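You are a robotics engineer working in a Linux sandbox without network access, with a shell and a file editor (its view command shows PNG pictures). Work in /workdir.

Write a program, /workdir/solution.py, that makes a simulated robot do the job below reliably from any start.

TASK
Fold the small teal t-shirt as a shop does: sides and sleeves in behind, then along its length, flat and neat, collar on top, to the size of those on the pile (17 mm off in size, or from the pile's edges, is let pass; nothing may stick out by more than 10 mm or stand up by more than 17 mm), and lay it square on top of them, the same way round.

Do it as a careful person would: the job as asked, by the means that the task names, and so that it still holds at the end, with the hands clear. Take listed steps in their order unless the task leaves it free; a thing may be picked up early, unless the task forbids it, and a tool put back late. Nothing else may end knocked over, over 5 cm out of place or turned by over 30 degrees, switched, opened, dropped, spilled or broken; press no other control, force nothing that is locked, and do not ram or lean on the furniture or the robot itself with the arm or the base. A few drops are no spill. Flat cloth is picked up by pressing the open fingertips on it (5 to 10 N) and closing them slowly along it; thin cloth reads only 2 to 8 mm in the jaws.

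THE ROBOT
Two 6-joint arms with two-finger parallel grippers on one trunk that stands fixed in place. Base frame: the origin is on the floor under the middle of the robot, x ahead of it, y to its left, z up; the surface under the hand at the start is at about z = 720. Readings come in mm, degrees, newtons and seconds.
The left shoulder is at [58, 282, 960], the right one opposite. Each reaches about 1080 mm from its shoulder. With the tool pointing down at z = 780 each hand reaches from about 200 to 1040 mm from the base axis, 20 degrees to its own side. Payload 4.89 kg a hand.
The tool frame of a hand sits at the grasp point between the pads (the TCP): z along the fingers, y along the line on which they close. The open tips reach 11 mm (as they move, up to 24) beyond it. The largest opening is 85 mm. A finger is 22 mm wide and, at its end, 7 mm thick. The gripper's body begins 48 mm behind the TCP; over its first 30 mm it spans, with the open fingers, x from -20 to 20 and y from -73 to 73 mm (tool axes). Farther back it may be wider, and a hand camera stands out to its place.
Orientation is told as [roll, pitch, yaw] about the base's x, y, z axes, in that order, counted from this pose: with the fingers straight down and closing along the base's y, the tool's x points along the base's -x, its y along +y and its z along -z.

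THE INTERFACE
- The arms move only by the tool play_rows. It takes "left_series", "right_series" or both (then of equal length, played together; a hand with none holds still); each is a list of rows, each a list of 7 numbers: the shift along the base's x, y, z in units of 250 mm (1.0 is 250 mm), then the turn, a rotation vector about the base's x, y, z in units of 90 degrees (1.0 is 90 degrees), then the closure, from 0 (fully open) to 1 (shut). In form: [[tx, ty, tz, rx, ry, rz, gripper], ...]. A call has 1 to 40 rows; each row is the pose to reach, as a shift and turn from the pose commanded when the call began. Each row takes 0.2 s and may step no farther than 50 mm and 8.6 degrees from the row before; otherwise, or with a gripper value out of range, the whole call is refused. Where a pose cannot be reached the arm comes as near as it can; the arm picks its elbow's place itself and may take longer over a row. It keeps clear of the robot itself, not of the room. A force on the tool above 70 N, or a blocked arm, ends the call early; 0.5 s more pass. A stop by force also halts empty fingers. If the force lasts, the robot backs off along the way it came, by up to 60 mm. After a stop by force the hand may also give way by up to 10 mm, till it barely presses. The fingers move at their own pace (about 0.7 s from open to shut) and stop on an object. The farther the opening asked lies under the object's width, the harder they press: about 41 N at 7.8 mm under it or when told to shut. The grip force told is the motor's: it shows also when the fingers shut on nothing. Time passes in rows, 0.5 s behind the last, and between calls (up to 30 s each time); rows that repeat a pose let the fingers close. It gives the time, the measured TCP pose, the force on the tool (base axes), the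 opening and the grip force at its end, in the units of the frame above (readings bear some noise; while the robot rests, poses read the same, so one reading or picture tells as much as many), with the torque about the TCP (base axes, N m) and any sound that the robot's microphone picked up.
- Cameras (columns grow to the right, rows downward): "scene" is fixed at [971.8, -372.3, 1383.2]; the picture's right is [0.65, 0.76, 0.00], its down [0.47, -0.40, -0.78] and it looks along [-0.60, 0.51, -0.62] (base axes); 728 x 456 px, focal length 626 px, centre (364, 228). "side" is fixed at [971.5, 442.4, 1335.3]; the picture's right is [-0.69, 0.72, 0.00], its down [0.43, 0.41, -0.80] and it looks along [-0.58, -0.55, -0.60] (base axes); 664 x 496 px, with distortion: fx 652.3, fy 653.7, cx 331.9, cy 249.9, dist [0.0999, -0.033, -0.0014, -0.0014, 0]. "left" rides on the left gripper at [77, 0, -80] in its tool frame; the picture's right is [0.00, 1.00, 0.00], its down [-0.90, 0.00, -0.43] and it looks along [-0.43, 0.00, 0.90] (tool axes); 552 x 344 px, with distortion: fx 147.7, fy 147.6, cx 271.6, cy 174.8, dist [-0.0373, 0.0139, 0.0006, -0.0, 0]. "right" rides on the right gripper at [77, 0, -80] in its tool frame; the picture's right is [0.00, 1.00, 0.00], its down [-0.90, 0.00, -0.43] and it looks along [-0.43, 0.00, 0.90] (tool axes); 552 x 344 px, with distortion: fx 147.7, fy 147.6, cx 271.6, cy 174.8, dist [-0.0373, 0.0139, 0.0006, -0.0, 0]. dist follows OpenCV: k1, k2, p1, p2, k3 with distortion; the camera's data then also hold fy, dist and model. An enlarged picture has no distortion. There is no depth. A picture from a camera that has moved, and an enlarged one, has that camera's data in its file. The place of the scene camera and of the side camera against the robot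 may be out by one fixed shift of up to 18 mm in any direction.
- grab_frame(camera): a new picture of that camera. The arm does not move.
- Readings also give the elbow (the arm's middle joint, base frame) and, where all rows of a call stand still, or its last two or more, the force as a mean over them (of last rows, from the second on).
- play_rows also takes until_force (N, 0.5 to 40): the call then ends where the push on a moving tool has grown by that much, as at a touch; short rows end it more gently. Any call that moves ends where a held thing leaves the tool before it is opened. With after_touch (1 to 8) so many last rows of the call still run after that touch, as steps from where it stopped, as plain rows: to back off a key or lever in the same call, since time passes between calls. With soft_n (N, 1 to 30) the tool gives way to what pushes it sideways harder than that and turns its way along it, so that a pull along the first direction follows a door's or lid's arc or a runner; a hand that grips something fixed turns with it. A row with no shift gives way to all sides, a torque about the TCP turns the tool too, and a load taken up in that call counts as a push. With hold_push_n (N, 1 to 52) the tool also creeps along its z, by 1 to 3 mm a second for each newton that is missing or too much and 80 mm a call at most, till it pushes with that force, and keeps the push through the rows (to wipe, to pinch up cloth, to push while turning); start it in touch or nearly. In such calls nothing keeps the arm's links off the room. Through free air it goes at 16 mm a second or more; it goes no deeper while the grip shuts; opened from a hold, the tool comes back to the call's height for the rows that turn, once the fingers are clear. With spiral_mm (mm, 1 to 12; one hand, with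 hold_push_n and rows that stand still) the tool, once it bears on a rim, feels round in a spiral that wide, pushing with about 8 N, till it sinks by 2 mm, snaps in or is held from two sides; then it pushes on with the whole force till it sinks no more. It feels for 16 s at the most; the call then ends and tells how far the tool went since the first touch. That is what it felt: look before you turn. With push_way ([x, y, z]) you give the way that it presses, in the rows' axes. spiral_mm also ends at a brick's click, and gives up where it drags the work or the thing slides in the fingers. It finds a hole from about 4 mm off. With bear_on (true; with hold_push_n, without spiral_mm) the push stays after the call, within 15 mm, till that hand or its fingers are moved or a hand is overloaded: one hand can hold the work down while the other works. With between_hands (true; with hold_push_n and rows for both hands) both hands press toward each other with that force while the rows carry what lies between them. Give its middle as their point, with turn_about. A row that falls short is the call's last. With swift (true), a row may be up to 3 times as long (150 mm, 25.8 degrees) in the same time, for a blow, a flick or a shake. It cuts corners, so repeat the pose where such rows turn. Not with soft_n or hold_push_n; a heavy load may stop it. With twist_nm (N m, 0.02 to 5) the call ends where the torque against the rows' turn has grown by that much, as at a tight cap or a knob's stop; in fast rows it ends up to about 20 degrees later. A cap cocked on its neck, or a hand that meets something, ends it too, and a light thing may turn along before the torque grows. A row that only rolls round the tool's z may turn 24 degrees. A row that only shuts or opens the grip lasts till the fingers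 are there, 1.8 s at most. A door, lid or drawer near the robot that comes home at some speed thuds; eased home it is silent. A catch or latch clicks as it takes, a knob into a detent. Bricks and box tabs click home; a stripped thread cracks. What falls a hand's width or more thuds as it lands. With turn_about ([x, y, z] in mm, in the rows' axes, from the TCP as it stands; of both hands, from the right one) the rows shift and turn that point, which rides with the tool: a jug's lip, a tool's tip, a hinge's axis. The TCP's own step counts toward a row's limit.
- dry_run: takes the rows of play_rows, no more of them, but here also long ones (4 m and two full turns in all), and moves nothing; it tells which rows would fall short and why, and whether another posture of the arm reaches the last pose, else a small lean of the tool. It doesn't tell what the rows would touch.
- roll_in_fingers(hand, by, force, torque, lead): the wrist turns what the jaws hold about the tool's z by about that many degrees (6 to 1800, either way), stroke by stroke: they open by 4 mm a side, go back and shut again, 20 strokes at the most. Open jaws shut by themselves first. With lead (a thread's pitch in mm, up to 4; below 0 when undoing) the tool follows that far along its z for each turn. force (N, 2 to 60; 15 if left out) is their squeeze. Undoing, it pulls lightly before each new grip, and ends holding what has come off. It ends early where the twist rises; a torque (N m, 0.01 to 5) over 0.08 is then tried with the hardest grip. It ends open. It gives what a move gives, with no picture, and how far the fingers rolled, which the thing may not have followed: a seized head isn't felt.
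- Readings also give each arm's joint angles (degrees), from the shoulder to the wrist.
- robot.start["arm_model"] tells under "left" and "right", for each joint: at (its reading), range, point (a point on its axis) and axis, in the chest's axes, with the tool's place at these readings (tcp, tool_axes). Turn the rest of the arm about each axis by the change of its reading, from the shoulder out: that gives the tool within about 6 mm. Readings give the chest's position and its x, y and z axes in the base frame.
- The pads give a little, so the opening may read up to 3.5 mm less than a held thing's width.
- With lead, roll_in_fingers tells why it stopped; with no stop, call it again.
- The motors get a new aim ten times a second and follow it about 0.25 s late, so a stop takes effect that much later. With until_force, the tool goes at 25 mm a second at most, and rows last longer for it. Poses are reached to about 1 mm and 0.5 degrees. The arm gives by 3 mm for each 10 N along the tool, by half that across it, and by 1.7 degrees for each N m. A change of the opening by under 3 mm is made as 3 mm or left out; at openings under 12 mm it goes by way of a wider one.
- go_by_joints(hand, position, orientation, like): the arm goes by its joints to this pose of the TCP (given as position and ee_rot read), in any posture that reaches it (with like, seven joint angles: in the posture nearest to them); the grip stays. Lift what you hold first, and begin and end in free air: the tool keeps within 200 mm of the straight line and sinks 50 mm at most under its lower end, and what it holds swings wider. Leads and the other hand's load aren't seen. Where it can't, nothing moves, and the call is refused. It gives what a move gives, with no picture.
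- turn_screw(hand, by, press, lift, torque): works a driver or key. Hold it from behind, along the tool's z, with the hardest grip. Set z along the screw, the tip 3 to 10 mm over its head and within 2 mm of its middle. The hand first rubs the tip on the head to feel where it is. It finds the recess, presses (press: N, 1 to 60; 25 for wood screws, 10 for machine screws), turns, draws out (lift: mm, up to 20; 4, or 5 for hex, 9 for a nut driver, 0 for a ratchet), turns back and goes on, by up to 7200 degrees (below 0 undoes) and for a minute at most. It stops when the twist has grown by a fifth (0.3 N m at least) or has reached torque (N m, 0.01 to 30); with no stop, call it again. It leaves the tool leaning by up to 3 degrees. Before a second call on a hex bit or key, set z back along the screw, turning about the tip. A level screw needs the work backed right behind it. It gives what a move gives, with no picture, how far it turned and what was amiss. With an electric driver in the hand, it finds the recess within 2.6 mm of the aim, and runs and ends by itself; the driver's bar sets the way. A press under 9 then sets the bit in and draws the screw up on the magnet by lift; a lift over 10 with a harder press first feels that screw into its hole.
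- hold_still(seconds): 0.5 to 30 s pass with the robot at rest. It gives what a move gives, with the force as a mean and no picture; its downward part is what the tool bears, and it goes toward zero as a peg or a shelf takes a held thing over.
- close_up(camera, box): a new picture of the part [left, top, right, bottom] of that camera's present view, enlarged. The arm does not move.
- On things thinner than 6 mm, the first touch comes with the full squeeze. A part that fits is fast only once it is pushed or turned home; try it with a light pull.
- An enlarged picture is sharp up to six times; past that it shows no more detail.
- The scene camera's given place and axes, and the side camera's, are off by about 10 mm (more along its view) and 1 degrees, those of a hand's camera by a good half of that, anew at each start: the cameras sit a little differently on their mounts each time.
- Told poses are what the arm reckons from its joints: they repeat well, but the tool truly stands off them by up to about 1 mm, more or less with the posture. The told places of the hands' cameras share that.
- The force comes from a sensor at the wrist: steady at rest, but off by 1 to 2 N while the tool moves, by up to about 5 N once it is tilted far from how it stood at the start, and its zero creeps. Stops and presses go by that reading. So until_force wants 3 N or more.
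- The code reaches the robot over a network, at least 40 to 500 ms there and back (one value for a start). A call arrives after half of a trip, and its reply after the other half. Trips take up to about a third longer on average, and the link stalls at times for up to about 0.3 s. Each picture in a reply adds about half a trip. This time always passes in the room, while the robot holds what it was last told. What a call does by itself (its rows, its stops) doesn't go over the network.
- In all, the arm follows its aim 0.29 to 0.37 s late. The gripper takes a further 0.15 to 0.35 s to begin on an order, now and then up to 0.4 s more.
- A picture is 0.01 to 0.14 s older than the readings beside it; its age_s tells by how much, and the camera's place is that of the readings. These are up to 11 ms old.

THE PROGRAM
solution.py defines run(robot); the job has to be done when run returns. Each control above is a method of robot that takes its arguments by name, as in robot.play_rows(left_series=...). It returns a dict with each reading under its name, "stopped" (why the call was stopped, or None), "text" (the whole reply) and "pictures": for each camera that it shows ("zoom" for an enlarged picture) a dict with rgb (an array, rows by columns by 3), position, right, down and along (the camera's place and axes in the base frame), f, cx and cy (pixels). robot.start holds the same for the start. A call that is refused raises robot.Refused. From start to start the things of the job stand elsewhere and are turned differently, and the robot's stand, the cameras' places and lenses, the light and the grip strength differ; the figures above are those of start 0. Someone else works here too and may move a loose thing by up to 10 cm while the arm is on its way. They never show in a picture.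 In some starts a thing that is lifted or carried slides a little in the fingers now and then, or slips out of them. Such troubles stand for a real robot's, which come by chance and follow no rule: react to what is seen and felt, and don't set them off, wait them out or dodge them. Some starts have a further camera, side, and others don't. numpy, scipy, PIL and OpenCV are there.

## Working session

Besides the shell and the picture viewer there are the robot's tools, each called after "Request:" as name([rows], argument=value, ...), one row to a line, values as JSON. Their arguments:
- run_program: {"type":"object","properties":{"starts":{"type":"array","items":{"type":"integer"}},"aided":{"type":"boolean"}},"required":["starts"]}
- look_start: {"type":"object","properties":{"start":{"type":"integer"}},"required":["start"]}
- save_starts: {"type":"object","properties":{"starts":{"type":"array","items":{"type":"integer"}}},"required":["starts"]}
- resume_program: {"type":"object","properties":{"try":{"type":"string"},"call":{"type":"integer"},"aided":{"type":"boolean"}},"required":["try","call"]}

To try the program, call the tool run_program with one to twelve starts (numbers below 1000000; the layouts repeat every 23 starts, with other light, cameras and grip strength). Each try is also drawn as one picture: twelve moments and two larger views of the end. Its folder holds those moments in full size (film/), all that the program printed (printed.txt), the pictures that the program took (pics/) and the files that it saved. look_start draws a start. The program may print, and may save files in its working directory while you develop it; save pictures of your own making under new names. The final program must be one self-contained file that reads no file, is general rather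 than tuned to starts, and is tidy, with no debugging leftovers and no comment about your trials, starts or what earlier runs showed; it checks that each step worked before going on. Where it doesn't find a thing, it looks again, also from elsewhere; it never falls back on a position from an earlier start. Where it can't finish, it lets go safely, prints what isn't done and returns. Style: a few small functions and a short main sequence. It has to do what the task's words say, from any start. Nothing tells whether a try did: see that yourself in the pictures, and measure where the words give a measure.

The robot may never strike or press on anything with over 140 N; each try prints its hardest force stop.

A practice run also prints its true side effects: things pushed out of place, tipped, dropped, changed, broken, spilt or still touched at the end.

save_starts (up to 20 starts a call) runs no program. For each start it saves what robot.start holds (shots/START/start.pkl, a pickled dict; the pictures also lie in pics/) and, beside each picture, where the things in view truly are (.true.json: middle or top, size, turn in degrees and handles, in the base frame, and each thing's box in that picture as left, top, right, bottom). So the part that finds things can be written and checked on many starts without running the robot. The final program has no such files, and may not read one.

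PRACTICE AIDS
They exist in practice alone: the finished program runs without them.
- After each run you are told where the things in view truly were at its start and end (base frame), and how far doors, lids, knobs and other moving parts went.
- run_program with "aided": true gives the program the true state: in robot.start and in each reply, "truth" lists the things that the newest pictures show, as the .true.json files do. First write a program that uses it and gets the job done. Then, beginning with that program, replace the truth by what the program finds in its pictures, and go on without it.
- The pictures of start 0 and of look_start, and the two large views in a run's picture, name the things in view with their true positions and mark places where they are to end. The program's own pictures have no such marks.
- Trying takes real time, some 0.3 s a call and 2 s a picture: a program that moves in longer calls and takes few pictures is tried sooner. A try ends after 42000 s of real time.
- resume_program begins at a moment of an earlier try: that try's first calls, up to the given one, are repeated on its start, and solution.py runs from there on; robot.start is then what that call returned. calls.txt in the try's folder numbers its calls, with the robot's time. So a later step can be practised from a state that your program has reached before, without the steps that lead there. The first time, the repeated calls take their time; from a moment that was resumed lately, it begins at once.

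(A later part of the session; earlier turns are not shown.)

```bash
cd /workdir; ls; ls dev; ls runs | tail -30; cat dev/p_base.py
```

```text
dev
pics
runs
shots
solution.py
start0
arm.py
cal.py
cal2.py
col.pkl
col.py
e1.py
e2.py
e3.py
e4.py
lay.py
lib0.py
lib1.py
lib2.py
m_left0.png
m_left1.png
m_right0.png
m_right1.png
m_scene0.png
m_scene1.png
mk.py
mock.py
mont.py
ov.py
p_act.py
p_base.py
t1.py
t2.py
t3.py
v.png
v2.png
vis.py
007_start69
007_start92
008_start0
008_start115
008_start138
008_start161
008_start184
008_start207
008_start23
008_start230
008_start253
008_start46
008_start69
008_start92
009_start0
010_start0
011_start0
012_start0
013_start0
013_start10
013_start11
013_start13
013_start15
013_start17
013_start18
013_start20
013_start4
013_start5
013_start6
013_start9
"""Folds the teal t-shirt as a shop does and lays it on the pile.

All places are in a table frame: x runs from the table's front edge inward, y to the left
along that edge from the middle of the free lane, z up from the table top (mm, degrees).
A hand pose is [x, y, z of the shut fingertips, yaw, lean toward x, lean toward y, jaw gap].
"""
from collections import namedtuple
from itertools import combinations

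import cv2
import numpy as np
from scipy.optimize import least_squares
from scipy.spatial.transform import Rotation

HANDS = ('left', 'right')
SIDE = {'left': 1, 'right': -1}
OTHER = {'left': 'right', 'right': 'left'}
TABLE_Z = 720.0
FINGER = 24.0                       # shut fingertips beyond the TCP
OPEN = 85.0
SPAN = 490.0                        # the shirt from sleeve to sleeve
AHEAD, LEFT = np.array([1.0, 0.0]), np.array([0.0, 1.0])

Box = namedtuple('Box', 'centre axis length width')
Grip = namedtuple('Grip', 'edge outward yaw')    # a point of the cloth's edge, the way out there, a yaw to stay near


class Failed(Exception):
    """A step did not work and cannot be made good."""


# ---------------------------------------------------------------- geometry

def unit(v):
    return np.asarray(v, float) / max(np.linalg.norm(v), 1e-9)


def perp(v):
    return np.array([-v[1], v[0]])


def heading(v):
    return np.degrees(np.arctan2(v[1], v[0]))


def toward(angle):
    return np.array([np.cos(np.radians(angle)), np.sin(np.radians(angle))])


def extreme(points, way):
    return points[np.argmax(points @ way)]


def pose(xy, z, yaw=0.0, lean=(0, 0), gap=0.0):
    return np.array([xy[0], xy[1], z, yaw, lean[0], lean[1], gap], float)


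def jaw_yaw(axis, near):
    """The yaw nearest to `near` at which the jaws close along `axis`."""
    return (heading(axis) - near) % 180 - 90 + near


def tool_pose(poses):
    """TCP positions and turns of hand poses."""
    turn = (Rotation.from_rotvec(poses[:, [5, 4, 4]] * [1, -1, 0], degrees=True)
            * Rotation.from_rotvec(poses[:, [3, 3, 3]] * [0, 0, 1], degrees=True))
    axes = turn.as_matrix()
    tcp = poses[:, :3] + FINGER * axes[:, :, 2]
    tcp[:, 2] += 9 * np.abs(axes[:, 2, 0])
    return tcp, turn


# ---------------------------------------------------------------- arms

class Arms:
    """Moves both hands and takes their pictures, in the table frame."""

    def __init__(self, robot):
        self.robot, self.reading = robot, robot.start
        self.mount = {hand: np.zeros(6) for hand in HANDS}
        self.at = {hand: pose((0, 0), 0, gap=OPEN) for hand in HANDS}
        self.origin, self.turn = np.array([0, 0, TABLE_Z]), Rotation.identity()
        self.shift_frame((0, 0), 0)

    def shift_frame(self, origin, angle):
        self.origin = self.origin + self.turn.apply([*origin, 0])
        self.turn = self.turn * Rotation.from_euler('z', angle, degrees=True)
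        self.base = {hand: self.local([60, 420 * SIDE[hand], 960]) for hand in HANDS}
        for hand in HANDS:
            self.resync(hand)

    def local(self, point):
        return self.turn.inv().apply(np.asarray(point) - self.origin)

    def resync(self, hand):
        """Takes the hand's pose from the last reading."""
        turn = self.turn.inv() * Rotation.from_euler('xyz', self.reading[hand + '_ee_rot'], degrees=True)
        axes = turn.as_matrix()
        lean = -unit(axes[:2, 2]) * np.degrees(np.arccos(min(1, axes[2, 2])))
        yaw = (Rotation.from_rotvec([-lean[1], lean[0], 0], degrees=True) * turn).as_rotvec(degrees=True)[2]
        tip = self.local(self.reading[hand + '_position']) - FINGER * axes[:, 2]
        self.at[hand] = pose(tip, tip[2] - 9 * abs(axes[2, 0]), yaw, lean, self.at[hand][6])

    def spare_reach(self, hand, poses):
        """How far the arm is from being stretched straight at these poses."""
        tcp, turn = tool_pose(np.atleast_2d(poses))
        back = turn.as_matrix()[:, :, 2]
        wrist = tcp + 242 * back - self.base[hand]
        offset = np.arcsin(np.minimum(1, 134 / np.hypot(wrist[:, 0], wrist[:, 1])))
        plane = np.arctan2(wrist[:, 1], wrist[:, 0]) + SIDE[hand] * offset
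        link = np.cross(np.c_[-np.sin(plane), np.cos(plane), 0 * plane], back)
        end = wrist - 100 * link / np.linalg.norm(link, axis=1, keepdims=True)
        return 817 - np.hypot(end[:, 0] * np.cos(plane) + end[:, 1] * np.sin(plane), end[:, 2])

    def leaned(self, hand, poses, along=None, margin=10):
        """The poses, leaning away from the arm (only along `along`, if given) as far as reach demands."""
        poses = np.array(poses, float, ndmin=2)
        out = poses[:, :2] - self.base[hand][:2]
        if along is not None:
            out = np.outer(out @ along, along)
        out /= np.linalg.norm(out, axis=1, keepdims=True) + 1e-9
        for _ in range(150):
            short = (self.spare_reach(hand, poses) < margin) & ((poses[:, 4:6] * out).sum(1) < 50)
            if not short.any():
                break
            poses[short, 4:6] += 0.5 * out[short]
        return poses

    def reaches(self, hand, target, lean=35):
        return np.linalg.norm(self.leaned(hand, target)[0, 4:6]) <= lean

    def plan(self, ways, step):
        """Rows through each hand's waypoints, within the limits of a step."""
        rows = {hand: [self.at[hand]] for hand in ways}
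        ways = {hand: [self.at[hand], *way] for hand, way in ways.items()}
        legs = len(next(iter(ways.values()))) - 1
        for leg, limit in enumerate(np.broadcast_to(step, legs)):
            fine = {hand: self.leaned(hand, np.linspace(way[leg], way[leg + 1], 201)) for hand, way in ways.items()}
            cost = np.full(200, 1e-9)
            for poses in fine.values():
                tcp, turn = tool_pose(poses)
                cost = np.max([cost, np.linalg.norm(np.diff(tcp, axis=0), axis=1) / limit,
                               np.degrees((turn[1:] * turn[:-1].inv()).magnitude()) / 7.6], axis=0)
            total = np.r_[0, np.cumsum(cost)]
            marks = np.linspace(0, total[-1], int(np.ceil(total[-1])) + 1)[1:]
            for hand, poses in fine.items():
                rows[hand] += list(np.stack([np.interp(marks, total, column) for column in poses.T], 1))
        return {hand: np.array(poses[1:]) for hand, poses in rows.items()}

    def series(self, rows):
        arguments = {}
        for hand, poses in rows.items():
            tcp, turn = tool_pose(np.vstack([self.at[hand], poses]))
            arguments[hand + '_series'] = np.c_[self.turn.apply(tcp[1:] - tcp[0]) / 250,
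                                                self.turn.apply((turn[1:] * turn[0].inv()).as_rotvec(degrees=True)) / 90,
                                                np.clip(1 - poses[:, 6] / OPEN, 0, 1)].tolist()
        return arguments

    def can_move(self, ways):
        rows = {hand: poses[:40] for hand, poses in self.plan(ways, 48).items()}
        return 'short' not in self.robot.dry_run(**self.series(rows))['text']

    def move(self, ways, step=48, **options):
        """Moves through the waypoints; False where the move was stopped or fell short."""
        rows = self.plan(ways, step)
        for first in range(0, len(next(iter(rows.values()))), 40):
            part = {hand: poses[first:first + 40] for hand, poses in rows.items()}
            self.reading = self.robot.play_rows(**self.series(part), **options)
            self.at.update({hand: poses[-1] for hand, poses in part.items()})
            if self.reading['stopped'] or 'short' in self.reading['text']:
                for hand in part:
                    self.resync(hand)
                return False
        return True

    def shifted(self, hand, xy=(0, 0), up=0, gap=None):
        target = self.at[hand] + pose(xy, up)
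        target[6] = target[6] if gap is None else gap
        return target

    def raised(self, hand, z):
        return self.shifted(hand, up=max(0, z - self.at[hand][2]))

    def holds(self, hand):
        return self.reading[hand + '_grip_width'] > 0.4

    def push(self, hand):
        return self.reading[hand + '_force'][2]

    def picture(self, hand):
        """An enlarged picture of the part of a hand camera's view that the fingers leave free."""
        lens = self.robot.start['pictures'][hand]
        box = np.array([-1.03, -1.1, 1.03, 0.19]) * lens['f'] + [lens['cx'], lens['cy']] * 2
        reply = self.robot.close_up(camera=hand, box=[int(max(0, side)) for side in box])
        return dict(reply['pictures']['zoom'], hand=hand)

    def camera(self, picture, mount=None):
        """Place and axes (as columns) of a picture's camera, corrected for how it sits on its mount."""
        mount = self.mount[picture['hand']] if mount is None else mount
        axes = self.turn.inv().as_matrix() @ np.c_[picture['right'], picture['down'], picture['along']]
        return (self.local(picture['position']) + axes @ mount[:3],
                axes @ Rotation.from_rotvec(mount[3:], degrees=True).as_matrix())


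# ---------------------------------------------------------------- seeing

def top_view(arms, picture, z, centre=(250, 0), half=(480, 640), res=2.0):
    """The picture laid onto the plane at height z: colours (black where unseen) and each pixel's place."""
    grid = np.dstack(np.meshgrid(*[np.arange(c - h, c + h, res) for c, h in zip(centre, half)], indexing='ij'))
    place, axes = arms.camera(picture)
    ray = (np.dstack([grid, np.full(grid.shape[:2], z)]) - place) @ axes
    flat = np.clip(ray[..., :2] / np.maximum(ray[..., 2:], 1), -2.3, 2.3)
    k1, k2 = picture.get('dist', (0, 0))[:2]
    r2 = (flat ** 2).sum(2, keepdims=True)
    pixel = flat * (1 + k1 * r2 + k2 * r2 ** 2) * picture['f'] + [picture['cx'] - 0.5, picture['cy'] - 0.5]
    rgb = cv2.remap(np.maximum(picture['rgb'], 1), pixel.astype(np.float32), None, cv2.INTER_LINEAR)
    return rgb.astype(np.float32), grid


def seen(rgb, margin=3):
    return cv2.erode((rgb.min(2) >= 1).astype(np.uint8), np.ones((2 * margin + 1,) * 2)) > 0


def channels(rgb):
    return cv2.GaussianBlur(rgb, (0, 0), 0.8).transpose(2, 0, 1)


def is_teal(rgb):
    red, green, blue = channels(rgb)
    return (red < 0.76 * green - 2) & (blue > 0.75 * green) & (blue < 1.38 * green)


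def blobs(mask):
    """The filled patches of a mask, largest first."""
    mask = cv2.morphologyEx(mask.astype(np.uint8), cv2.MORPH_OPEN, np.ones((3, 3)))
    contours = cv2.findContours(mask, cv2.RETR_EXTERNAL, cv2.CHAIN_APPROX_SIMPLE)[0]
    return [cv2.drawContours(np.zeros_like(mask), [contour], 0, 1, -1) > 0
            for contour in sorted(contours, key=cv2.contourArea, reverse=True)[:6]]


def shirt_points(arms, picture, z=6, **window):
    """The places, 2 mm apart, that the shirt covers; None where it is not in view."""
    rgb, grid = top_view(arms, picture, z, **window)
    patches = blobs(is_teal(rgb))
    return grid[patches[0]] if patches and patches[0].sum() > 400 else None


def profile(points, centre, axis, stations):
    """The right and left bound of the points at these stations along an axis."""
    along, across = (points - centre) @ axis, (points - centre) @ perp(axis)
    slices = [across[np.abs(along - station) <= max(3, np.abs(along - station).min())] for station in stations]
    return np.array([(part.min() - 1, part.max() + 1) for part in slices])


def fit_box(points, axis, band=(0.15, 0.75)):
    """The box whose sides follow those of the points within a band of their length."""
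    centre = points.mean(0)
    for _ in range(3):
        along = (points - centre) @ axis
        ends = np.partition(along, (6, -7))[[6, -7]]
        stations = ends[0] + np.linspace(*band, 21) * (ends[1] - ends[0])
        bounds = profile(points, centre, axis, stations)
        middle = bounds.mean(1)
        slope = np.median([(middle[j] - middle[i]) / (stations[j] - stations[i])
                           for i, j in combinations(range(21), 2)])
        offset = np.median(middle - slope * (stations - ends.mean()))
        centre, axis = centre + axis * ends.mean() + perp(axis) * offset, unit(axis + slope * perp(axis))
    return Box(centre, axis, ends[1] - ends[0] + 3, np.median(np.diff(bounds)))


def features(arms, picture):
    """Rays (in the camera's axes), descriptors and directions of a picture's distinct spots."""
    rgb, grid = top_view(arms, picture, 15, (130, 0), (520, 640), 1.6)
    grey = np.clip(np.log(rgb.mean(2) + 12) * 90 - 240, 0, 255).astype(np.uint8)
    spots, descriptors = cv2.SIFT_create(1000, contrastThreshold=0.01).detectAndCompute(grey, seen(rgb, 7).astype(np.uint8))
    places = grid[0, 0] + (np.array([spot.pt[::-1] for spot in spots]).reshape(-1, 2) - 0.25) * 1.6
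    place, axes = arms.camera(picture)
    rays = (np.c_[places, np.full(len(places), 15)] - place) @ axes
    return rays / np.linalg.norm(rays, axis=1, keepdims=True), descriptors, np.radians([spot.angle for spot in spots])


def ray_misses(camera_a, camera_b, rays_a, rays_b):
    """By how many pixels pairs of rays fail to meet."""
    a, b, baseline = rays_a @ camera_a[1].T, rays_b @ camera_b[1].T, camera_b[0] - camera_a[0]
    return 250 * np.cross(a, b) @ baseline / np.sqrt((np.cross(baseline, a) ** 2 + np.cross(baseline, b) ** 2).sum(1))


def calibrate(arms, pictures):
    """Finds how the hand cameras sit on their mounts, so that rays to the same spot meet."""
    found = [(index, features(arms, picture)) for index, picture in enumerate(pictures)]
    pairs = []
    for (i, a), (j, b) in combinations([entry for entry in found if len(entry[1][0]) > 10], 2):
        match = np.array([(best.queryIdx, best.trainIdx) for best, second in cv2.BFMatcher().knnMatch(a[1], b[1], k=2)
                          if best.distance < 0.8 * second.distance], int).reshape(-1, 2).T
        rays = a[0][match[0]], b[0][match[1]]
        good = ((np.abs(ray_misses(arms.camera(pictures[i]), arms.camera(pictures[j]), *rays)) < 9)
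                & (np.cos(a[2][match[0]] - b[2][match[1]]) > 0.95))
        pairs.append((i, j, rays[0][good], rays[1][good]))

    def residuals(mounts, scale):
        cameras = [arms.camera(p, mounts.reshape(2, 6)[HANDS.index(p['hand'])]) for p in pictures]
        miss = np.concatenate([[]] + [ray_misses(cameras[i], cameras[j], a, b) for i, j, a, b in pairs])
        return np.r_[scale * np.sign(miss) * np.sqrt(np.log1p((miss / scale) ** 2)),
                     mounts / np.tile([13, 13, 25, 1.3, 1.3, 1.3], 2)]

    mounts = np.zeros(12)
    for scale in (2, 0.4):
        mounts = least_squares(residuals, mounts, args=(scale,)).x
    arms.mount = dict(zip(HANDS, mounts.reshape(2, 6)))


def find_edge(arms, pictures, heap):
    """The table's front edge, as the straight border of the floor: its point before the heap and its normal's angle."""
    border = []
    for picture in pictures:
        rgb, grid = top_view(arms, picture, 0, heap, (600, 600), 3)
        red, green, blue = channels(rgb)
        floor = ((red > 1.15 * green) & (red > 1.45 * blue)).astype(np.uint8)
        floor = cv2.morphologyEx(floor, cv2.MORPH_OPEN, np.ones((3, 3))) > 0
        border.append(grid[floor & ~np.roll(floor, -1, 0) & seen(rgb)] + [1.5, 0] - heap)
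    border = np.vstack(border)
    votes = {angle: np.convolve(np.histogram(border @ toward(angle), np.arange(-500, -100, 2))[0], [1, 2, 2, 2, 1], 'same')
             for angle in np.arange(-70, 70, 0.5)}
    angle = max(votes, key=lambda key: votes[key].max())
    if votes[angle].max() < 120:
        return None
    return heap + toward(angle) * (2 * votes[angle].argmax() - 499), angle


def pile_points(arms, picture, z):
    """The places and colours of the pile's top shirt: the nearest coloured patch of a shirt's size."""
    rgb, grid = top_view(arms, picture, z)
    colour = cv2.GaussianBlur(rgb, (0, 0), 0.8)
    tint = colour / (colour.sum(2, keepdims=True) + 3)
    vivid = (np.ptp(colour, axis=2) > 0.45 * colour.max(2) + 3) & ~is_teal(rgb) & (grid[..., 0] > 15)
    patches = [patch for patch in blobs(vivid) if 6000 < patch.sum() < 22000]
    if not patches:
        return None
    patch = min(patches, key=lambda patch: abs(grid[patch][:, 1].mean()))
    top = blobs(patch & (np.linalg.norm(tint - np.median(tint[patch], 0), axis=2) < 0.085))[0]
    if not seen(rgb)[top].all():
        return None
    return grid[top], top, rgb


def pile_box(points, top, rgb):
    """The pile's box, its axis toward the end that shows the collar's seams."""
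    corners = cv2.boxPoints(cv2.minAreaRect(points.astype(np.float32)))
    axis = unit(max(corners[1] - corners[0], corners[2] - corners[1], key=np.linalg.norm))
    shade = np.log(cv2.GaussianBlur(rgb.sum(2), (0, 0), 1) + 9)
    seams = np.abs(shade - cv2.GaussianBlur(shade, (0, 0), 3))[top]
    inner = (cv2.erode(top.astype(np.uint8), np.ones((13, 13))) > 0)[top]
    along, across = (points - points.mean(0)) @ axis, (points - points.mean(0)) @ perp(axis)
    score = [seams[inner & (way * along > 30) & (np.abs(across) < 55)].mean() for way in (1, -1)]
    return fit_box(points, axis if score[0] > score[1] else -axis)


def find_pile(arms, pictures):
    """The pile's box and the height of its top, from where the rays to its middle meet."""
    views = [(picture, pile_points(arms, picture, 50)) for picture in pictures]
    views = [(picture, arms.camera(picture)[0], np.r_[found[0].mean(0), 50]) for picture, found in views if found]
    if len(views) < 2:
        return None
    across = [np.eye(3) - np.outer(unit(spot - place), unit(spot - place)) for _, place, spot in views]
    middle = np.linalg.solve(sum(across), sum(a @ view[1] for a, view in zip(across, views)))
    above = max(views, key=lambda view: unit(view[1] - middle)[2])[0]
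    found = pile_points(arms, above, middle[2])
    return found and (pile_box(*found), middle[2] + 10)


def left_bound(arms, pictures, beyond):
    """Where, left of `beyond`, other things begin on the table; they show as sharp edges in several pictures."""
    cluttered = 0
    for picture in pictures:
        rgb, grid = top_view(arms, picture, 10, (250, 0), (225, 600))
        shade = np.log(cv2.GaussianBlur(rgb.sum(2), (0, 0), 1) + 30)
        sharp = (np.hypot(*np.gradient(shade)) > 0.09) & seen(rgb, 5)
        cluttered = cluttered + cv2.dilate(sharp.astype(np.uint8), np.ones((5, 5)))
    taken = grid[0, :, 1][(cluttered >= 2).sum(0) > 20]
    return taken[taken > beyond].min(initial=600) + 6
```

```bash
cd /workdir; cat dev/p_act.py
```

```text
# ---------------------------------------------------------------- looking

def parked(hand):
    return pose((250, 320 * SIDE[hand]), 300, gap=OPEN)


def with_others_parked(arms, ways):
    """The ways, with one more for each hand that is neither in them nor holding cloth."""
    legs = len(next(iter(ways.values())))
    idle = {hand: [arms.raised(hand, 90)] + [parked(hand)] * (legs - 1) for hand in HANDS if arms.at[hand][6] > 0}
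    return {**idle, **ways}


def view_from(arms, hand, spot):
    arms.move(with_others_parked(arms, {hand: [arms.raised(hand, 90), spot, spot]}))
    return arms.picture(hand)


def look(arms, centre, hand=None, z=6, height=385):
    """The shirt's points, seen from above a place; from further ones too, till all of it is in view."""
    for shift in [(0, 0), (-120, 0), (120, 0), (0, -150), (0, 150)]:
        spot = pose(np.add(centre, shift), height, gap=OPEN)
        eye = hand or max(HANDS, key=lambda h: arms.spare_reach(h, spot)[0])
        points = shirt_points(arms, view_from(arms, eye, spot), z)
        if points is not None:
            return points
    raise Failed('the teal shirt is nowhere to be seen')


def first_look(arms):
    """Sets the table frame roughly, with the heap straight ahead; returns the heap's place."""
    pictures = [dict(arms.robot.start['pictures'][hand], hand=hand) for hand in HANDS]
    for yaw, lean in [(0, -20), (0, 20), (60, 0), (-60, 0), (0, 0)]:
        patches = [shirt_points(arms, p, 25, centre=(600, 0), half=(500, 800)) for p in pictures]
        if any(patch is not None for patch in patches):
            heap = np.vstack([patch for patch in patches if patch is not None]).mean(0)
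            edge = find_edge(arms, pictures, heap)
            if edge:
                arms.shift_frame(*edge)
                return np.array([np.linalg.norm(heap - edge[0]), 0])
        arms.move({hand: [pose(arms.at[hand], 385, yaw, (lean, 0), OPEN)] * 2 for hand in HANDS})
        pictures += [arms.picture(hand) for hand in HANDS]
    raise Failed("the shirt and the table's edge were not found")


def survey(arms):
    """Calibrates the cameras and sets the table frame; returns the heap's place, the pile's box and its height."""
    heap = first_look(arms)
    pictures = []
    for x, y, z, yaw, lean in [(-60, 215, 385, 0, 0), (0, 190, 330, -75, 0), (0, 230, 260, 0, 14), (0, 250, 340, 65, 0)]:
        arms.move({hand: [pose(heap + (x, y * SIDE[hand]), z, yaw * SIDE[hand], (lean, 0), OPEN)] * 2 for hand in HANDS})
        pictures += [arms.picture(hand) for hand in HANDS]
    calibrate(arms, pictures)
    edge = find_edge(arms, pictures, heap)
    if edge:
        arms.shift_frame(*edge)
    found = find_pile(arms, pictures)
    for x, y, yaw in [(220, -280, 0), (260, -280, 50), (260, -240, -50)]:
        if not found:
            pictures.append(view_from(arms, 'right', pose((x, y), 400, yaw, gap=OPEN)))
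            found = find_pile(arms, pictures)
    if not found:
        raise Failed('the pile was not found')
    pile, height = found
    pile_side = pile.centre[1] + (abs(pile.axis[0]) * pile.width + abs(pile.axis[1]) * pile.length) / 2
    leftmost = left_bound(arms, pictures[:8:2], 200) - SPAN / 2 - 25
    between_arms = (arms.base['left'][1] + arms.base['right'][1]) / 2
    lane = min(max(between_arms, pile_side + SPAN / 2 + 30), leftmost)
    arms.shift_frame((0, lane), 0)
    return heap - (0, lane), pile._replace(centre=pile.centre - (0, lane)), height


# ---------------------------------------------------------------- handling cloth

def over_edge(arms, hand, grip, depth, gap):
    """The pose with the open fingertips on the table, one of them `depth` inside the cloth's edge."""
    target = pose(grip.edge - grip.outward * (depth - gap / 2), np.interp(gap, [30, 47], [1.6, 0.5]),
                  jaw_yaw(grip.outward, grip.yaw), gap=gap)
    return arms.leaned(hand, target, perp(grip.outward), 16)[0]


def seen_closely(arms, hand, grip):
    """The grip, set on the cloth's edge as the hovering hand sees it."""
    points = shirt_points(arms, arms.picture(hand), centre=grip.edge, half=(70, 70), res=1.0)
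    if points is not None:
        ahead = (points - grip.edge)[np.abs((points - grip.edge) @ perp(grip.outward)) < 4] @ grip.outward
        if len(ahead) and abs(ahead.max()) < 30:
            return grip._replace(edge=grip.edge + grip.outward * ahead.max())
    return grip


def pinch(arms, grips, depth, gap=32, refine=True):
    """Presses the open fingertips across the cloth's edge, shuts them and lifts a little; retries a miss."""
    for deeper in (0, 5, 10):
        hover = {hand: over_edge(arms, hand, grip, depth, gap) + pose((0, 0), 110) for hand, grip in grips.items()}
        arms.move(with_others_parked(arms, {hand: [arms.raised(hand, 90), spot, spot] for hand, spot in hover.items()}))
        down = {hand: over_edge(arms, hand, seen_closely(arms, hand, grip) if refine else grip, depth + deeper, gap + deeper)
                for hand, grip in grips.items()}
        arms.move({hand: [spot + pose((0, 0), 18), spot, spot] for hand, spot in down.items()}, step=[48, 11, 48])
        ease = {hand: np.clip((arms.push(hand) - 5) / 4, -1.2, 3) for hand in grips}
        arms.move({hand: [arms.shifted(hand, up=up), arms.shifted(hand, up=up, gap=0), arms.shifted(hand, up=16, gap=0)]
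                   for hand, up in ease.items()})
        grips = {hand: grip for hand, grip in grips.items() if not arms.holds(hand)}
        if not grips:
            return
    raise Failed('the cloth could not be pinched')


def let_go(arms, onward, gap=36):
    """Opens the hands and draws them off the cloth, each along its own way."""
    arms.move({hand: [arms.shifted(hand, gap=gap), arms.shifted(hand, way * 25, 12, gap), arms.shifted(hand, way * 30, 70, gap)]
               for hand, way in onward.items()})


def carry(arms, ways, step=48):
    """Moves hands that hold cloth, and checks that they got there and still hold it."""
    if not arms.move(ways, step) or not all(arms.holds(hand) for hand in ways):
        raise Failed('the cloth slipped or the arm was stopped')


def hang_and_lay(arms, span, end, yaws):
    """Lifts the shirt clear, pulls it taut and drags it in over the table's edge; returns how far short it ended."""
    def abreast(*stations):
        return {hand: [pose((x, SIDE[hand] * span / 2), z, yaws[hand], (lean, 0)) for x, z, lean in stations]
                for hand in HANDS}

    carry(arms, {hand: [arms.raised(hand, 110), *way] for hand, way in abreast((0, 450, 0)).items()})
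    arms.move({hand: [arms.shifted(hand, LEFT * SIDE[hand] * 75)] for hand in HANDS}, step=5, until_force=3)
    span = arms.at['left'][1] - arms.at['right'][1] - 8
    last = end
    while not all(arms.reaches(hand, way[0], 36) for hand, way in abreast((last, 8, -15)).items()):
        last -= 10
    for out, low in [(-80, 110), (-70, 190), (-50, 260), (-10, 320), (50, 340)]:
        dip = [(out - 10, 380, 0), (out, low, 0), (out + 10 + low, 40, -15)]
        if arms.can_move(abreast(*dip)):
            break
    carry(arms, abreast(*dip, (last, 8, -15)))
    return end - last


def drag_on(arms, distance):
    """Finishes a lay that one arm cannot reach to: the other drags by the middle of the leading edge."""
    hand = max(HANDS, key=lambda h: arms.spare_reach(h, pose(arms.at[h], 0))[0])
    let_go(arms, {hand: AHEAD}, 44)
    points = look(arms, (arms.at[hand][0] - 60, SIDE[hand] * 120), hand)
    pinch(arms, {hand: Grip(extreme(points[np.abs(points[:, 1]) < 8], AHEAD), AHEAD, -90 * SIDE[hand])}, 22, 36)
    let_go(arms, {OTHER[hand]: AHEAD}, 44)
    carry(arms, {hand: [pose(arms.at[hand][:2] + AHEAD * distance, 8, arms.at[hand][3], (-15, 0))]})
    let_go(arms, {hand: AHEAD}, 44)


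def lay_out(arms, span, end, yaws):
    short = hang_and_lay(arms, span, end, yaws)
    if short > 45:
        drag_on(arms, short)
    else:
        let_go(arms, {hand: AHEAD for hand in HANDS}, 44)


def turn_over(arms, targets, lean):
    """Carries the held edges over in an arc and lets go, the fingers pointing back along the cloth."""
    reach = max(np.linalg.norm(target[:2] - arms.at[hand][:2]) for hand, target in targets.items())
    share = np.linspace(0, 1, int(reach / 30) + 2)[1:, None]
    onward = {hand: unit(target[:2] - arms.at[hand][:2]) for hand, target in targets.items()}
    ways = {}
    for hand, target in targets.items():
        shift = target + pose((0, 0), 0, 0, -lean * onward[hand]) - arms.at[hand]
        ways[hand] = list(arms.at[hand] + shift * (share / 2 + (1 - np.cos(np.pi * share)) / 4)
                          + pose((0, 0), TUNE['arc'] * reach - 8) * np.sin(np.pi * share))
    carry(arms, ways)
    let_go(arms, onward)


# ---------------------------------------------------------------- spreading

def take_heap(arms, points):
    """Pinches the two tips of the shirt that lie farthest apart, and returns the distance between the hands."""
    hull = cv2.convexHull(points.astype(np.float32))[:, 0]
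    tips = sorted(max(combinations(hull, 2), key=lambda pair: np.linalg.norm(pair[0] - pair[1])), key=lambda tip: -tip[1])
    across = -perp(unit(tips[0] - tips[1]))
    grips = {}
    for hand, tip, inset in zip(HANDS, tips, (20, 28)):
        middle = tip + inset * unit(points[np.linalg.norm(points - tip, axis=1) < 55].mean(0) - tip)
        grips[hand] = Grip(middle, across, heading(across) - 90 * SIDE[hand])
    pinch(arms, grips, 22.5, 45, refine=False)
    return np.linalg.norm(arms.at['left'][:2] - arms.at['right'][:2])


def open_up(arms, points):
    """Shakes the heap out by its tips, then by its sleeves, so that it lies open with the hem near."""
    facing = {hand: -90 * SIDE[hand] for hand in HANDS}
    hang_and_lay(arms, take_heap(arms, points), 400, facing)
    held = arms.at['left'][:2]
    let_go(arms, {'left': AHEAD}, 44)
    points = look(arms, (held[0] - 170, held[1] + 30), 'left')
    distance = np.linalg.norm(points - held, axis=1)
    sleeve = extreme(points[(distance > 130) & (distance < 205)], unit((-0.3, 1)))
    pinch(arms, {'left': Grip(sleeve + AHEAD * 12, LEFT, 0)}, 28, 40)
    lay_out(arms, 330, 400, facing)


def hem_corners(points, outward):
    """The corners of the edge that faces this way, by the side they lie on."""
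    return {hand: extreme(points, outward + LEFT * SIDE[hand] * 0.8) for hand in HANDS}


def turn_by_hem(arms, points):
    """Takes each near hem corner with the opposite hand and lays the shirt out again, collar near."""
    corners = hem_corners(points, -AHEAD)
    outward = perp(unit(corners['left'] - corners['right']))
    first = max(HANDS, key=lambda h: arms.spare_reach(h, pose(corners[h] + AHEAD * 250, 0))[0]
                + arms.spare_reach(OTHER[h], pose(corners[h], 0))[0])
    second, side = OTHER[first], SIDE[first]
    inward = perp(outward) * -side
    pinch(arms, {first: Grip(corners[second] + inward * 16, outward, -90 * side)}, TUNE['hem_depth'])
    start = arms.at[first]
    carry(arms, {first: [pose(corners[first] + toward(heading(-inward) + side * angle) * radius, z, start[3] + side * angle)
                         for angle, radius, z in [(12, 265, 70), (45, 230, 130), (85, 230, 120)]]})
    near = shirt_points(arms, view_from(arms, second, pose(corners[first], 150, -90 * side, gap=32)),
                        centre=corners[first], half=(90, 90), res=1.0)
    corner = corners[first] if near is None else extreme(near, outward + inward * 0.6)
    pinch(arms, {second: Grip(corner - inward * 16, outward, -90 * side)}, TUNE['hem_depth'])
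    middle = (arms.at[first][:2] + arms.at[second][:2]) / 2
    carry(arms, {hand: [pose(middle + toward(side * angle) * 115 * (1 if hand == first else -1), z, side * yaw)
                        for angle, z, yaw in [(0, 200, 0 if hand == first else -40), (45, 380, 45), (90, 450, 90)]]
                 for hand in HANDS})
    lay_out(arms, 240, 440, dict.fromkeys(HANDS, 90 * side))


# ---------------------------------------------------------------- folding

def body_box(points):
    """The flat shirt's box, its axis from the middle of the hem end to the middle of the collar."""
    box = fit_box(points, -AHEAD, (0.1, 0.5))
    stations = np.array([-0.3 * box.length, box.length / 2 - 20])
    middle = profile(points, box.centre, box.axis, stations).mean(1)
    slope = np.diff(middle)[0] / np.diff(stations)[0]
    return box._replace(centre=box.centre + perp(box.axis) * (middle[0] - slope * stations[0]),
                        axis=unit(box.axis + slope * perp(box.axis)))


def fold_side(arms, points, body, hand, width, z):
    """Turns one side over by its sleeve, along a crease that draws in a little toward the hem."""
    outward = -perp(body.axis) * SIDE[hand]
    upper = points[(points - body.centre) @ body.axis > 0.1 * body.length]
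    pinch(arms, {hand: Grip(extreme(upper, outward), outward, 0)}, TUNE['sleeve_depth'])
    normal = unit(outward - np.tan(np.radians(TUNE['taper'])) * body.axis)
    crease = body.centre + body.axis * 0.35 * body.length + outward * (width / 2 + TUNE['roll'])
    held = arms.at[hand]
    target = held[:2] - 2 * ((held[:2] - crease) @ normal) * normal
    turn_over(arms, {hand: pose(target, z, held[3] + 2 * SIDE[hand] * -TUNE['taper'])}, 20)


def fold_length(arms, points, pile):
    """Turns the collar end over onto the hem, after drawing the strip near enough for both arms."""
    strip = fit_box(points, -AHEAD)
    grips = {}
    for hand in HANDS:
        outward = -perp(strip.axis) * SIDE[hand]
        across = (points - strip.centre) @ outward
        bound = across[(points - strip.centre) @ strip.axis > strip.length / 2 - 50].max()
        grips[hand] = Grip(extreme(points[np.abs(across - bound + 17) < 3], strip.axis), strip.axis, -90 * SIDE[hand])
    pinch(arms, grips, TUNE['shoulder_depth'])
    crease = strip.centre + strip.axis * (strip.length / 2 - pile.length - TUNE['loop'])
    targets = {hand: pose(arms.at[hand][:2] - 2 * ((arms.at[hand][:2] - crease) @ strip.axis - TUNE['loop2']) * strip.axis,
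                          20, arms.at[hand][3], (0, -6 * SIDE[hand])) for hand in HANDS}
    abreast = pile.centre[0] + (strip.centre[1] - pile.centre[1]) * np.tan(np.radians(-heading(pile.axis))) * 0.6
    back = max(0, crease[0] + pile.length / 2 - max(abreast, 150))
    while not all(arms.reaches(hand, target + pose(strip.axis * back, 0), 22) for hand, target in targets.items()):
        back += 10
    back = min(back, crease[0] - 20) if back > 25 else 0
    if back:
        carry(arms, {hand: [arms.shifted(hand, strip.axis * back)] for hand in HANDS}, 30)
    turn_over(arms, {hand: target + pose(strip.axis * back, 0) for hand, target in targets.items()}, 12)
    return crease + strip.axis * (back - pile.length / 2), -strip.axis


# ---------------------------------------------------------------- stacking

def find_pile_again(arms, pile, height):
    for shift in [(0, 50), (-90, 90), (90, 90)]:
        found = pile_points(arms, view_from(arms, 'right', pose(pile.centre + shift, 380, gap=OPEN)), height - 10)
        if found:
            return pile_box(*found)
    raise Failed('the pile was not found again')


def towing_path(start, goal, lead):
    """Poses (point and way) of a hitch `lead` ahead of a trailer's axle, from one pose of the axle to another."""
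    (first, way_a), (last, way_b) = start, goal
    bend_end = last - way_b * 70
    third = np.linalg.norm(bend_end - first) / 3
    knots = np.array([first, first + way_a * third, bend_end - way_b * third, bend_end])
    t = np.linspace(0, 1, 9)[:, None]
    axle = np.hstack([(1 - t) ** 3, 3 * t * (1 - t) ** 2, 3 * t * t * (1 - t), t ** 3]) @ knots
    ways = [unit(way) for way in np.hstack([(1 - t) ** 2, 2 * t * (1 - t), t * t]) @ np.diff(knots, axis=0)]
    return [(point + way * lead, way) for point, way in zip([*axle[1:], last - way_b * 35, last], [*ways[1:], way_b, way_b])]


def stack(arms, packet, pile, height):
    """Tows the folded shirt by the middle of its side up onto the pile."""
    outward, onward = -perp(packet.axis), -perp(pile.axis)
    pinch(arms, {'right': Grip(packet.centre + outward * packet.width / 2 - packet.axis * TUNE['hitch'], outward, 0)},
          TUNE['side_depth'], TUNE['side_gap'])
    held = arms.at['right'][:2] - packet.centre
    goal = pile.centre + pile.axis * (held @ packet.axis) + onward * (held @ outward + TUNE['over'])
    way = []
    for point, ahead in towing_path((arms.at['right'][:2] - outward * 160, outward), (goal - onward * 160, onward), 160):
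        to_go = np.linalg.norm(goal - point)
        z = np.interp(to_go, [0, 60, 140, 260, 400], [height + 26, height + 34, height + 55, height + 62, 55])
        way.append(pose(point, z, heading(ahead) + 90, onward * np.interp(to_go, [0, 150], [TUNE['wall'], 0])))
    carry(arms, {'right': way}, 25)
    arms.picture('right')
    arms.move({'right': [arms.shifted('right', up=-TUNE['settle'])]}, step=5, until_force=3)
    let_go(arms, {'right': onward * TUNE['wipe']}, TUNE['open'])


def run(robot):
    arms = Arms(robot)
    heap, pile, height = survey(arms)
    open_up(arms, look(arms, heap, z=8, height=330))
    turn_by_hem(arms, look(arms, (220, 0)))
    points = look(arms, (240, 0))
    body = body_box(points)
    fold_side(arms, points, body, 'left', pile.width, 14)
    points = look(arms, (240, 0))
    fold_side(arms, points, body, 'right', pile.width, 20)
    place, axis = fold_length(arms, look(arms, (240, 0), z=10), pile)
    pile = find_pile_again(arms, pile, height)
    packet = fit_box(look(arms, place, 'right', z=16, height=300), axis)
    stack(arms, packet, pile, height)
    look(arms, pile.centre + (0, 50), 'right', z=height + 12, height=360)
```

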